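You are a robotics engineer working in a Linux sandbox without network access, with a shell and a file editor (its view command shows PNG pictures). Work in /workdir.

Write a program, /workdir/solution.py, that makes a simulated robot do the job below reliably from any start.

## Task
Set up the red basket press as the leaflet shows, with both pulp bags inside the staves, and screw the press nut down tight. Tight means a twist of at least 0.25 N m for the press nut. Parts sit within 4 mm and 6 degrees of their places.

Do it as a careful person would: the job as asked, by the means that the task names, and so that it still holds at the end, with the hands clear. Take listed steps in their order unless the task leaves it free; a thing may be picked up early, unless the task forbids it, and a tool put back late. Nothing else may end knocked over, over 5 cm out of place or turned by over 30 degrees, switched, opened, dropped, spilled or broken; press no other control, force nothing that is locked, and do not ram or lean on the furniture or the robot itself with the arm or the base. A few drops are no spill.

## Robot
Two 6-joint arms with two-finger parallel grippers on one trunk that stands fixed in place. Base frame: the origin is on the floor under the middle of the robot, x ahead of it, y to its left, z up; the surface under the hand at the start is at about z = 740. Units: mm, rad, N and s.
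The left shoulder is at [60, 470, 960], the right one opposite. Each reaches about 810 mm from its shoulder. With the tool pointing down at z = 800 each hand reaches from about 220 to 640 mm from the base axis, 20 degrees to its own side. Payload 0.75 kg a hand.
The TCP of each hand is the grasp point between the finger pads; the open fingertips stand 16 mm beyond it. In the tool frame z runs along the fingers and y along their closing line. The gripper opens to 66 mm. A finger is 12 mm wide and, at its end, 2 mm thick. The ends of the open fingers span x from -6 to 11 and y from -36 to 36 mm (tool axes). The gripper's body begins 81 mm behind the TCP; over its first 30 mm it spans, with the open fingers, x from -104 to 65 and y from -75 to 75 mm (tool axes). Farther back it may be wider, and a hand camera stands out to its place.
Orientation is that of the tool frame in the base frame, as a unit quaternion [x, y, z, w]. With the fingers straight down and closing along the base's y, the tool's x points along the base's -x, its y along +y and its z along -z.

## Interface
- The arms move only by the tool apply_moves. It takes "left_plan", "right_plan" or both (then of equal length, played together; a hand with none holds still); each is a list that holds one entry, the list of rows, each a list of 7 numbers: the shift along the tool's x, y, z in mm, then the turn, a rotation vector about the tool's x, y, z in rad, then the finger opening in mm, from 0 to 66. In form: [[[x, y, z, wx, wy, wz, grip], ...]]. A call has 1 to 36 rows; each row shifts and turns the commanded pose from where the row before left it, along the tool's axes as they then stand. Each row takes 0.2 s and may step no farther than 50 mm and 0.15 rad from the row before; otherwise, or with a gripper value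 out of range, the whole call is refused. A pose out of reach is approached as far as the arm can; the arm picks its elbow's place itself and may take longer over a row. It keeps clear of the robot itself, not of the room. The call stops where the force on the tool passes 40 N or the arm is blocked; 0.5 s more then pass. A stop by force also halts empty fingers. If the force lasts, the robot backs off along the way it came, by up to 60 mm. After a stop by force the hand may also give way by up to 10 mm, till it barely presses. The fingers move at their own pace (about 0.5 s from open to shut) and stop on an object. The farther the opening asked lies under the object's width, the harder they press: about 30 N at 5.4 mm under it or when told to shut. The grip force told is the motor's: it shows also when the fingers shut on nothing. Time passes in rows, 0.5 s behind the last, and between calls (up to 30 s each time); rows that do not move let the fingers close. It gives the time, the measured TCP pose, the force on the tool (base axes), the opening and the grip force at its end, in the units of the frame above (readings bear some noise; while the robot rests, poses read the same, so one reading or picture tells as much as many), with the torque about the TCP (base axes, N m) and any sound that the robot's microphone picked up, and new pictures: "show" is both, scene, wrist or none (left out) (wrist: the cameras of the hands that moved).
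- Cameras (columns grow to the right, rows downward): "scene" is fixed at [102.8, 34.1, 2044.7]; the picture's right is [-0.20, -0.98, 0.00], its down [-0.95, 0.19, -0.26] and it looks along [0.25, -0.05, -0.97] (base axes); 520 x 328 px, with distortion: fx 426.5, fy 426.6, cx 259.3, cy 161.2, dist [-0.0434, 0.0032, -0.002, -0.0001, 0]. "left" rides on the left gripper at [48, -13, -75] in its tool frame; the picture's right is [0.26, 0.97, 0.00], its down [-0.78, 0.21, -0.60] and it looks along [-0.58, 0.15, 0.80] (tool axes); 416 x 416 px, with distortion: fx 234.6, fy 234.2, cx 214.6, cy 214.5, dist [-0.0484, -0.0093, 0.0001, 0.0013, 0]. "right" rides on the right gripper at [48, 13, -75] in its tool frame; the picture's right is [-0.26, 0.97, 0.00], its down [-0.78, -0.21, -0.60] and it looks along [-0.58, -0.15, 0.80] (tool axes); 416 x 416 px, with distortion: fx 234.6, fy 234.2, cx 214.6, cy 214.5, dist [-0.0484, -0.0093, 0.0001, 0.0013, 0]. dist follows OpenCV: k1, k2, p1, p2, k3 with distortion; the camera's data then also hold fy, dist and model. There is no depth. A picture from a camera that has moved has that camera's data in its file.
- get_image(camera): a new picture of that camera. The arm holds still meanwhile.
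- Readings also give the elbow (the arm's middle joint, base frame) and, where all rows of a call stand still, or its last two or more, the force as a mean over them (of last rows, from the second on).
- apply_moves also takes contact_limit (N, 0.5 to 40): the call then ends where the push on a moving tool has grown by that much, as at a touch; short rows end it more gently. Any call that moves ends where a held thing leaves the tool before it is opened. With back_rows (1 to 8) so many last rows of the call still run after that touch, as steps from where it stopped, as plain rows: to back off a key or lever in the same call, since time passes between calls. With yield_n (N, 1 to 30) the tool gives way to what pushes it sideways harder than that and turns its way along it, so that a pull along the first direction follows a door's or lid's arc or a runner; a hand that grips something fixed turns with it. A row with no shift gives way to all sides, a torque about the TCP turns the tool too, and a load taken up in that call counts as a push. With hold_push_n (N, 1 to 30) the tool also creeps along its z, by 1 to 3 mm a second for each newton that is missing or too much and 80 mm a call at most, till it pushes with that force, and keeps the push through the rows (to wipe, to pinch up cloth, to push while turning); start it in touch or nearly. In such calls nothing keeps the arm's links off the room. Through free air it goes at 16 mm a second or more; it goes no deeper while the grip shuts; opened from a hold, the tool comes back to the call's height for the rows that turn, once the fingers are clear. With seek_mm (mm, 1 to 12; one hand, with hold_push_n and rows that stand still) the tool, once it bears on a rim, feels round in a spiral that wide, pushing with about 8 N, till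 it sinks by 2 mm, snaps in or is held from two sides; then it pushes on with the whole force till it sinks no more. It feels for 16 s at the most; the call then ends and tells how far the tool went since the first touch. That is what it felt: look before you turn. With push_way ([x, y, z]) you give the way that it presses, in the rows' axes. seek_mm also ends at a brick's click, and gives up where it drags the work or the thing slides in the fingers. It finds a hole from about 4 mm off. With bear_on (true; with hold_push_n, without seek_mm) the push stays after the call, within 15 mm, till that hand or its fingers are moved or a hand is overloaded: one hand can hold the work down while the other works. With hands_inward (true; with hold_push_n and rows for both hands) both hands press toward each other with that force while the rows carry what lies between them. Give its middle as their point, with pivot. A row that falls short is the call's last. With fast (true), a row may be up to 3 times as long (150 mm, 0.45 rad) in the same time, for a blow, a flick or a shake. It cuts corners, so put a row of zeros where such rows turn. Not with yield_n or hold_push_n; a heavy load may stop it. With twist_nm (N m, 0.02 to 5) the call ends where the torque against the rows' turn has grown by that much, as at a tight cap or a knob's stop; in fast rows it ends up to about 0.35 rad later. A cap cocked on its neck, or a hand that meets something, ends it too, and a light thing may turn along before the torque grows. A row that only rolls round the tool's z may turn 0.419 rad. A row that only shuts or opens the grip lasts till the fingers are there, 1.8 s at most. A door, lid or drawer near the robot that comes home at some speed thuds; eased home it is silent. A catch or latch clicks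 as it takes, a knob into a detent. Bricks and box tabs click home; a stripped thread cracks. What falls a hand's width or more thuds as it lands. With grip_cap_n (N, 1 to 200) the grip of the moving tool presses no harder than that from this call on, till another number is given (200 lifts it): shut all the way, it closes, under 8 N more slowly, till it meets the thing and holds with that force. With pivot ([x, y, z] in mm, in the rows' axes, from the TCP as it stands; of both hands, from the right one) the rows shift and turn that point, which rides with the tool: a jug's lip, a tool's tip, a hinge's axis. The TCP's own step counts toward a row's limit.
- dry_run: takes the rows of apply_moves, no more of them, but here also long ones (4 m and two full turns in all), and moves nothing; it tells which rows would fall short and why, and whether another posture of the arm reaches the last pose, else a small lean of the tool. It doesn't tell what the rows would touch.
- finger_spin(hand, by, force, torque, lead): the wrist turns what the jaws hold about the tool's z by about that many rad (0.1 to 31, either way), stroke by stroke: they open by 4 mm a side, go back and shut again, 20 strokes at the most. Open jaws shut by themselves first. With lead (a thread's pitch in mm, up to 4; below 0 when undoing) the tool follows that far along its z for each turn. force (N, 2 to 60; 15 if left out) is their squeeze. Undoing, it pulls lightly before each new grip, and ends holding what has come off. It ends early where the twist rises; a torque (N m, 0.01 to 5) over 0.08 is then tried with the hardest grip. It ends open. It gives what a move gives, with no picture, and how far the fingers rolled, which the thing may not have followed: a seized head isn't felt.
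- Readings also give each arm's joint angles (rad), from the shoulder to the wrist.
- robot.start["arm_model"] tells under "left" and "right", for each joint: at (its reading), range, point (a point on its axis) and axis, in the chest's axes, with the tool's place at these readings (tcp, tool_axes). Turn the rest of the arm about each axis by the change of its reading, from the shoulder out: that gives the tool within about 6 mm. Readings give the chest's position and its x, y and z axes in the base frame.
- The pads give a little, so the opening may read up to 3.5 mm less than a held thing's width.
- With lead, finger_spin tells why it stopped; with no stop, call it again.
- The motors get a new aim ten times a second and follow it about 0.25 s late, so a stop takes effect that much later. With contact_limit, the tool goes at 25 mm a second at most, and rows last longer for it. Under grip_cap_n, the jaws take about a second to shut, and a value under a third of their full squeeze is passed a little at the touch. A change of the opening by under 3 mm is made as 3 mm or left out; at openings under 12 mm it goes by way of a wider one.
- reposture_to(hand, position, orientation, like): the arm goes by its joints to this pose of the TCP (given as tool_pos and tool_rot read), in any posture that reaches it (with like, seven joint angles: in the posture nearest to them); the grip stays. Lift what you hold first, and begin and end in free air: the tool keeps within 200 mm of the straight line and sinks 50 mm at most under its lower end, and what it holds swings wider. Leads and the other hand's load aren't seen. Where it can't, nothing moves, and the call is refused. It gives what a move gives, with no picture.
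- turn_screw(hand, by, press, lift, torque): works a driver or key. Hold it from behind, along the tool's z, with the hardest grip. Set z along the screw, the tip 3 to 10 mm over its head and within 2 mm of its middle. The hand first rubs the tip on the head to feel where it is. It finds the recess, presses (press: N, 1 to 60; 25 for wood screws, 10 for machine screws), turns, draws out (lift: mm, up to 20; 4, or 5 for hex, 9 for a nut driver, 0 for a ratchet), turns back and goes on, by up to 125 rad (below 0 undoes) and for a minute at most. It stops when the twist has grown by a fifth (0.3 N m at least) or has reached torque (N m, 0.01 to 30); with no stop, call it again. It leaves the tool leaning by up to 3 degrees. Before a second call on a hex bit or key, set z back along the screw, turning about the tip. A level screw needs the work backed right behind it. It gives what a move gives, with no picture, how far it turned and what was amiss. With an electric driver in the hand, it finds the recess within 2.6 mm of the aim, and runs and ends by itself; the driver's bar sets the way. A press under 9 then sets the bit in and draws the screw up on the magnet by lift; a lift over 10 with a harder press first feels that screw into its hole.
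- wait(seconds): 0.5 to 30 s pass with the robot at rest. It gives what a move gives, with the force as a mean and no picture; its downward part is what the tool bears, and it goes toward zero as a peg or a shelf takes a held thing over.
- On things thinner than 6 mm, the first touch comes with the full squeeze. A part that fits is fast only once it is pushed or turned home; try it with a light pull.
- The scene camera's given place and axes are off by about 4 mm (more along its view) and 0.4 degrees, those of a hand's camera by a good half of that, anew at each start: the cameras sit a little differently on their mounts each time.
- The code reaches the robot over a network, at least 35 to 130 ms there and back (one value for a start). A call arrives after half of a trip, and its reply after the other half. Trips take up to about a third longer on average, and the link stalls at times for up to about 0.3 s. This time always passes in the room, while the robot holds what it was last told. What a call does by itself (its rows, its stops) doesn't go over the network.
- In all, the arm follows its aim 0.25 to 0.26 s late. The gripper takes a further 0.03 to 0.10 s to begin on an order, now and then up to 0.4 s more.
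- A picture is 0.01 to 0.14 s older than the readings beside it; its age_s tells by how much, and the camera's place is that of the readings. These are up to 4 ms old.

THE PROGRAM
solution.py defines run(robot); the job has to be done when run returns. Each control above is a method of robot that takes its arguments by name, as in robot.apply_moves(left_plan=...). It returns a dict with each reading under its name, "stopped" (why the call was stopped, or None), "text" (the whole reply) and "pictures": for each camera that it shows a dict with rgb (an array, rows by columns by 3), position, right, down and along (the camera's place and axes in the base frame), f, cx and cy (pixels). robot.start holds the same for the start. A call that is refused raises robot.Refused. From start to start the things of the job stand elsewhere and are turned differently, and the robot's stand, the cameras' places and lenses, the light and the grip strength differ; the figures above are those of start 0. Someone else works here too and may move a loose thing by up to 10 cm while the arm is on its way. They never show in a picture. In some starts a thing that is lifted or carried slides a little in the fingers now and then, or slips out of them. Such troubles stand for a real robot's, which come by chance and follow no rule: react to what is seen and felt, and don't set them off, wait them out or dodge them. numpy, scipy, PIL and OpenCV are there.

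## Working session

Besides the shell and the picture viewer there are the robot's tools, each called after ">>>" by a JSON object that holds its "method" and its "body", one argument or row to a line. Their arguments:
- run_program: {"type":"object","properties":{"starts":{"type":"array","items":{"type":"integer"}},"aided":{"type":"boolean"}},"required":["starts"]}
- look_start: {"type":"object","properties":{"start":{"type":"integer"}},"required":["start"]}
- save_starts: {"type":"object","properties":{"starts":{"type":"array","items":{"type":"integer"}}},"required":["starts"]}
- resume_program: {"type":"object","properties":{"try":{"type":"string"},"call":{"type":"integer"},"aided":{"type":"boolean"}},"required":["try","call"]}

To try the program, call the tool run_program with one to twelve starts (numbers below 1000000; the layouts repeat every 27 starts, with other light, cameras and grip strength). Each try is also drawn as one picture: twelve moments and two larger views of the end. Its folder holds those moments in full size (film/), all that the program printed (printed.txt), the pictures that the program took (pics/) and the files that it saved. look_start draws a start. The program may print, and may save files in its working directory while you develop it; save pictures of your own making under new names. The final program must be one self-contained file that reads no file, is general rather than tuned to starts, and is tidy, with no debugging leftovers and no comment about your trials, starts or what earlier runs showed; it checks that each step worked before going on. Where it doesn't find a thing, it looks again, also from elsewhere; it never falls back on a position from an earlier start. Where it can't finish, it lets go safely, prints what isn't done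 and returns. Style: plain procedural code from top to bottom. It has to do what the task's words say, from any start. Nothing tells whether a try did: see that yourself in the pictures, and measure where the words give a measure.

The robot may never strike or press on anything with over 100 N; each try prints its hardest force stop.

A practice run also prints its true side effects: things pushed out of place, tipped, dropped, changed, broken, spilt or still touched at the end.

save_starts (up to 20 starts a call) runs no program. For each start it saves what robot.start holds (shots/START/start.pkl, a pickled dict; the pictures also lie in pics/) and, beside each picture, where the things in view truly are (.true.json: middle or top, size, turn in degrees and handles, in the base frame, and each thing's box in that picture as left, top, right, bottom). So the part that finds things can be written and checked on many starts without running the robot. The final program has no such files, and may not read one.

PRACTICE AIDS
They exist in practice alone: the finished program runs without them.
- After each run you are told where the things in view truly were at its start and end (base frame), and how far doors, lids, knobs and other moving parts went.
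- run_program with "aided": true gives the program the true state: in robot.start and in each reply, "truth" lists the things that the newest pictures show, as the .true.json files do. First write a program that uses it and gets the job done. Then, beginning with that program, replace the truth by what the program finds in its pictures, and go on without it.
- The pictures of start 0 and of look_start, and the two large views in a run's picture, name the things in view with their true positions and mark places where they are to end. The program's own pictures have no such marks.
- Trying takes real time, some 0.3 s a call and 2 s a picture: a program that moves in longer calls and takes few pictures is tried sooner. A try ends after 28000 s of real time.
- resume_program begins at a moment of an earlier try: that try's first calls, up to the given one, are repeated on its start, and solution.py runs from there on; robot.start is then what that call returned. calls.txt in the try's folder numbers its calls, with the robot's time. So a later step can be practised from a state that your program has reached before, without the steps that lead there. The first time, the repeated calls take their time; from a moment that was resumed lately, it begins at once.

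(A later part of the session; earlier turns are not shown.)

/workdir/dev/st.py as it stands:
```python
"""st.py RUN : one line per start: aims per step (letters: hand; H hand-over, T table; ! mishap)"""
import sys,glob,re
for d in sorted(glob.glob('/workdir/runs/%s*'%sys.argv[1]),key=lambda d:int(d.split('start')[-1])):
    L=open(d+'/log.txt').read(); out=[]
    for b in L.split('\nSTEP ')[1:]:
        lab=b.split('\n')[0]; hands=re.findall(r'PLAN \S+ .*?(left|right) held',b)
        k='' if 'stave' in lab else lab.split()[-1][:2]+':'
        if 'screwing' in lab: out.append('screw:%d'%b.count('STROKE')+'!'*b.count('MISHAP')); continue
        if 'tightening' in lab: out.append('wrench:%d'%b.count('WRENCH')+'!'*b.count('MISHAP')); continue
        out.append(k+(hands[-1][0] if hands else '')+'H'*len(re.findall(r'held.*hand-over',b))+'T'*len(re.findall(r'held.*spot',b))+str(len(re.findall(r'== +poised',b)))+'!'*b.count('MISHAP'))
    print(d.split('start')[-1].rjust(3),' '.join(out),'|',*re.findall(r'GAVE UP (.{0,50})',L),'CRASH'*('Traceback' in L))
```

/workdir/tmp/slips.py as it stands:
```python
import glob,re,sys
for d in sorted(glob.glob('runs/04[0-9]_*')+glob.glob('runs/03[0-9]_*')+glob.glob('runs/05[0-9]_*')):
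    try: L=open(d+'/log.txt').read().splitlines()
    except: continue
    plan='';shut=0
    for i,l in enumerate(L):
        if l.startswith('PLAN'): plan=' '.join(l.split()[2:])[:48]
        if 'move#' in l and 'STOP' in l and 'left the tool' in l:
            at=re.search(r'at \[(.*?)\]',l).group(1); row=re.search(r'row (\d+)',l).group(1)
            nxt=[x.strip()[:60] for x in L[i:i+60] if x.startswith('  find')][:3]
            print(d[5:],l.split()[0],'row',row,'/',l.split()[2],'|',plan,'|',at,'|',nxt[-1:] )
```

```bash
cd /workdir; python tmp/slips.py | cut -c1-200; for r in 045 046 048; do python dev/st.py $r | grep -v "| $" | cut -c1-220; done
```

```text
032_start12 move#586 row 7 / 17 | block right held cost 0.0 t15 z18 w35 |  552.3 -273.7  894.4 | ['find block 0.26 (array([ 562., -338.,  740.]), 54)']
032_start15 move#682 row 2 / 2 | nut left held cost 0.2 t40 z25 w27 | 523.9  49.2 968.4 | []
032_start18 move#471 row 8 / 8 | plate right pick cost 0.9 t30 z38 w40 |  313.8 -201.5  826.4 | ['find plate 0.36 (array([ 311., -204.,  740.]), 0)']
032_start21 move#1021 row 1 / 2 | nut left held cost 0.3 t35 z23 w27 | 523.7  64.9 968.4 | []
035_start6 move#85 row 4 / 5 |  | 326.  -97.5 796.8 | []
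035_start6 move#96 row 4 / 5 |  | 325.1 -97.6 798.5 | []
036_start10 move#754 row 10 / 10 | nut right held cost 0.0 t20 z23 w27 | 468.  -48.5 940.1 | []
036_start10 move#792 row 7 / 10 | nut right held cost 0.0 t20 z23 w27 | 477.6 -56.9 948.6 | []
036_start10 move#860 row 2 / 2 | nut right held cost 0.0 t20 z23 w27 | 469.1 -49.9 935.4 | []
036_start10 move#915 row 2 / 2 | nut right held cost 0.0 t20 z23 w27 | 471.5 -48.9 935.  | []
036_start10 move#930 row 4 / 10 | nut right held cost 0.0 t20 z23 w27 | 470.9 -50.6 940.  | []
036_start10 move#993 row 4 / 10 | nut right held cost 0.0 t20 z23 w27 | 471.1 -49.1 937.2 | []
037_start21 move#970 row 13 / 22 | nut right held cost 0.8 t50 z25 w26 | 518.5  60.5 944.8 | []
041_start1 move#824 row 16 / 22 | nut right held cost 0.0 t21 z23 w27 |  521.  -105.   960.9 | []
041_start1 move#1047 row 10 / 22 | nut right held cost 0.0 t21 z23 w27 | 513.4 -99.3 933.3 | []
044_start13 move#948 row 3 / 12 | nut right held cost 1.8 t50 z25 w27 | 569.4  -1.5 964.9 | []
044_start13 move#984 row 12 / 12 | nut right held cost 1.8 t50 z25 w27 | 568.2  -0.4 964.  | []
044_start13 move#1004 row 4 / 12 | nut right held cost 1.8 t50 z25 w27 | 569.5  -0.6 964.2 | []
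044_start13 move#1101 row 5 / 12 | nut right held cost 1.8 t50 z25 w27 | 569.1   1.9 961.6 | []
045_start108 move#852 row 21 / 22 | nut right held cost 0.0 t22 z20 w27 | 479.  -57.2 960.6 | []
045_start108 move#895 row 9 / 22 | nut right held cost 0.0 t22 z20 w27 | 471.4 -51.  933.4 | []
045_start108 move#908 row 10 / 22 | nut right held cost 0.0 t22 z20 w27 | 473.5 -50.4 933.3 | []
045_start112 move#913 row 9 / 22 | nut right held cost 0.0 t26 z21 w27 | 465.3 -47.2 934.7 | []
045_start112 move#934 row 11 / 12 | nut right held cost 0.0 t26 z21 w27 | 467.  -33.8 949.8 | []
045_start112 move#953 row 9 / 22 | nut right held cost 0.0 t26 z21 w27 | 465.6 -46.6 934.2 | []
045_start112 move#1033 row 9 / 22 | nut right held cost 0.0 t26 z21 w27 | 465.1 -46.8 934.6 | []
045_start114 move#664 row 3 / 7 | nut right held cost 0.0 t30 z23 w27 | 515.2 -47.6 993.5 | ['find nut 0.06 (array([ 250., -323.,  740.]), 52)']
045_start115 move#1124 row 9 / 12 | nut right held cost 0.0 t22 z19 w27 | 470.5 -34.3 949.6 | []
045_start122 move#803 row 11 / 12 | nut right held cost 0.0 t14 z18 w27 |  467.9 -128.6  940.4 | []
045_start124 move#909 row 3 / 12 | nut right held cost 0.0 t14 z17 w27 |  514.1 -136.2  937.6 | []
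045_start124 move#953 row 7 / 12 | nut right held cost 0.0 t14 z17 w27 |  516.8 -134.8  938.7 | []
045_start124 move#997 row 3 / 12 | nut right held cost 0.0 t14 z17 w27 |  514.6 -136.6  937.  | []
045_start124 move#1016 row 11 / 12 | nut right held cost 0.0 t14 z17 w27 |  527.2 -138.9  942.7 | []
045_start124 move#1093 row 11 / 12 | nut right held cost 0.0 t14 z17 w27 |  523.  -133.5  939.5 | []
045_start124 move#1113 row 12 / 12 | nut right held cost 0.0 t14 z17 w27 |  526.8 -140.9  945.2 | []
045_start124 move#1146 row 12 / 12 | nut right held cost 0.0 t14 z17 w27 |  527.5 -140.9  944.  | []
045_start124 move#1157 row 12 / 12 | nut right held cost 0.0 t14 z17 w27 |  528.  -139.9  941.5 | []
045_start134 move#579 row 8 / 20 | washer right held cost 1.2 t11 z10 w32 |  550.3 -342.3  920.7 | ['find washer 0.17 (array([ 546., -397.,  757.]), 0)']
045_start134 move#888 row 6 / 12 | nut right held cost 0.0 t14 z18 w27 |  504.  -139.7  937.5 | []
045_start134 move#908 row 8 / 12 | nut right held cost 0.0 t14 z18 w27 |  512.  -135.1  942.4 | []
045_start134 move#939 row 12 / 12 | nut right held cost 0.0 t14 z18 w27 |  517.6 -137.3  944.  | []
045_start134 move#949 row 5 / 12 | nut right held cost 0.0 t14 z18 w27 |  506.3 -140.   938.  | []
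045_start134 move#967 row 12 / 12 | nut right held cost 0.0 t14 z18 w27 |  510.5 -136.2  941.1 | []
046_start231 move#551 row 3 / 7 | nut right held cost 1.3 t50 z26 w27 | 518.4  44.4 979.9 | []
046_start231 move#803 row 9 / 22 | nut right held cost 1.3 t50 z26 w27 | 520.8  46.7 933.9 | []
046_start237 move#792 row 1 / 2 | nut right held cost 2.1 t55 z26 w27 | 528.8  67.  962.1 | []
046_start237 move#826 row 1 / 2 | nut right held cost 2.1 t55 z26 w27 | 527.3  70.1 960.5 | []
046_start241 move#59 row 8 / 8 | bag 0 left pick cost 25.4 t30 z55 w35 skew 20 -> | 589.2 139.4 842.6 | ['find bag 0 0.34 (array([564., 140., 740.]), -25)']
046_start241 move#549 row 14 / 31 | block right held cost 0.0 t50 z18 w35 |  487.3 -154.1  910.6 | ['find block 0.15 (array([ 338., -487.,  740.]), 0)']
048_start232 move#580 row 6 / 6 | washer right pick cost 1.3 t10 z7 w33 |  457.8 -481.7  795.8 | ['find washer 0.26 (array([ 452., -484.,  757.]), 0)']
048_start244 move#481 row 8 / 8 | plate right pick cost 0.4 t20 z38 w39 |  352.5 -295.9  824.6 | ['find plate 0.34 (array([ 312., -270.,  740.]), 0)']
048_start245 move#493 row 9 / 21 | plate right held cost 1.8 t50 z39 w38 | 479.3 -54.  951.4 | ['find plate 0.34 (array([ 451., -109.,  740.]), 0)']
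048_start246 move#438 row 3 / 21 | hoop right held cost 1.8 t30 z17 w13 |  565.5 -187.6  886.5 | ['find hoop 0.38 (array([ 581., -174.,  740.]), 0)']
048_start246 move#846 row 2 / 2 | nut right held cost 0.0 t30 z22 w27 | 465.9   2.6 961.4 | []
048_start249 move#457 row 12 / 18 | stave 3 left held cost 0.4 t40 z95 w9 |  412.6  -28.5 1062.1 | ['find stave 3 0.3 (array([362., -63., 745.]), -156)']
050_start283 move#387 row 10 / 10 | stave 7 left held cost 4.0 t75 z55 w8 -> hand-ov | 434.6  91.1 993.2 | ['find stave 7 0.1 (array([299., -71., 745.]), 136)']
050_start287 move#630 row 3 / 22 | nut right held cost 0.0 t35 z24 w27 | 473.7   2.8 968.9 | []
050_start288 move#274 row 23 / 34 | stave 2 left held cost 0.0 t35 z94 w9 |  399.    69.6 1069.6 | ['find stave 2 0.37 (array([430., 123., 745.]), -180)']
050_start293 move#670 row 4 / 22 | nut right held cost 0.0 t35 z24 w27 | 471.9   3.5 968.4 | []
051_start298 move#351 row 8 / 13 | stave 10 left held cost 2.6 t75 z55 w9 -> hand-o | 416.3  19.1 948.5 | ['find stave 10 0.31 (array([358., -36., 745.]), 101)']
055_start326 move#44 row 4 / 34 | bag 0 left held cost 2.6 t51 z54 w36 | 342.2  -4.7 923.1 | ['find bag 0 0.12 (array([ 268., -131.,  740.]), 4)']
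114 ba:l1! ba:l1 rH1 rH2 l1 l1 l1 rH3 rH2 rH1! l1!! r1 l1 l1 ho:r1 pl:r1 bl:r1 wa:r1 nu:r0!!! | the nut was not found 
115 ba:r1 ba:l1 l1 l2 l1 l1 rH1 rH1 rH1 rH1 r1 l1 l1 l1 ho:r1 pl:r1 bl:r2! wa:r1 nu:r1 screw:65!!!!!!! | the nut does not go down its thread and get tight 
118 ba:rT1!!!! | the bag 0 was not found 
223 ba:r1 ba:r1 l1 l1 l1 l1 rH1 rH1 rH1 rH2 l2 r1 rH1 rH1 ho:r1 pl:r1 bl:r1 wa:r1 screw:0! | row 8 steps farther than a row can; nothing moved 
232 ba:r1 ba:rT1 rH1 r1 r1 rH1 r1 rH1 rH1 r1 rH1 r1 r1 r1 ho:r1 pl:r1 bl:0!!!!!!! | the block is not where it was 
241 ba:l1 ba:lT1! rH2 rH1 l1 l1 l1 l1 l1 l1 l1 l3 l1 l1 ho:r1 pl:r1 bl:r0! | the block was not found 
249 ba:l1 ba:l1 rH1 rH1 l1 l2 l2! rH1 rH1 rH1 l1 r1 l0!!!!!!! | no hand can bring the stave 3 to its place 
```

```bash
cd /workdir && cmp solution.py tmp/solution_052.py && echo same && wc -l solution.py && python -c "import ast;ast.parse(open('solution.py').read());print('ok')" && grep -n "open(\|np.load\|pickle\|truth\|imwrite\|\.save(" solution.py | head; ls runs | grep 052
```

```text
same
2089 solution.py
ok
052_start324
052_start326
052_start328
052_start330
052_start332
052_start334
052_start336
052_start339
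052_start341
052_start343
052_start345
052_start347
```

View /workdir/runs/052_start347/film.png

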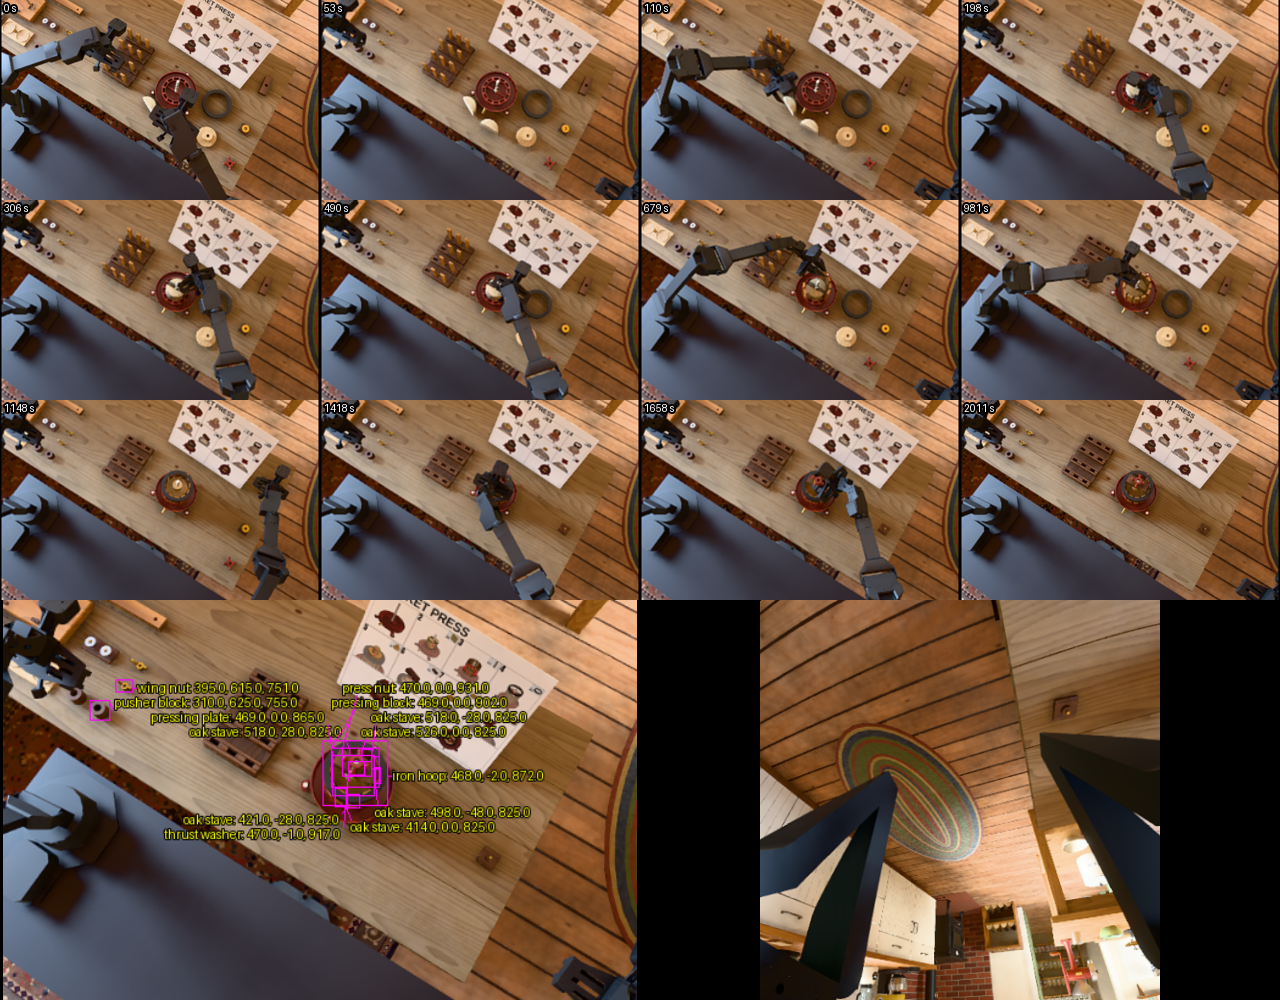

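```bash
cd /workdir && for d in runs/052_start*; do echo "== $d"; cat $d/printed.txt | tail -3; done; ls runs/052_start347
```

```text
== runs/052_start324
The press is set up and its nut is tight.
== runs/052_start326
Not done: the far pulp bag and all that follows, because the bag 0 was not found.
== runs/052_start328
The press is set up and its nut is tight.
== runs/052_start330
The press is set up and its nut is tight.
== runs/052_start332
The press is set up and its nut is tight.
== runs/052_start334
The press is set up and its nut is tight.
== runs/052_start336
The press is set up and its nut is tight.
== runs/052_start339
The press is set up and its nut is tight.
== runs/052_start341
The press is set up and its nut is tight.
== runs/052_start343
The press is set up and its nut is tight.
== runs/052_start345
The press is set up and its nut is tight.
== runs/052_start347
The press is set up and its nut is tight.
calls.txt
film
film.png
pics
printed.txt
solution.py
```

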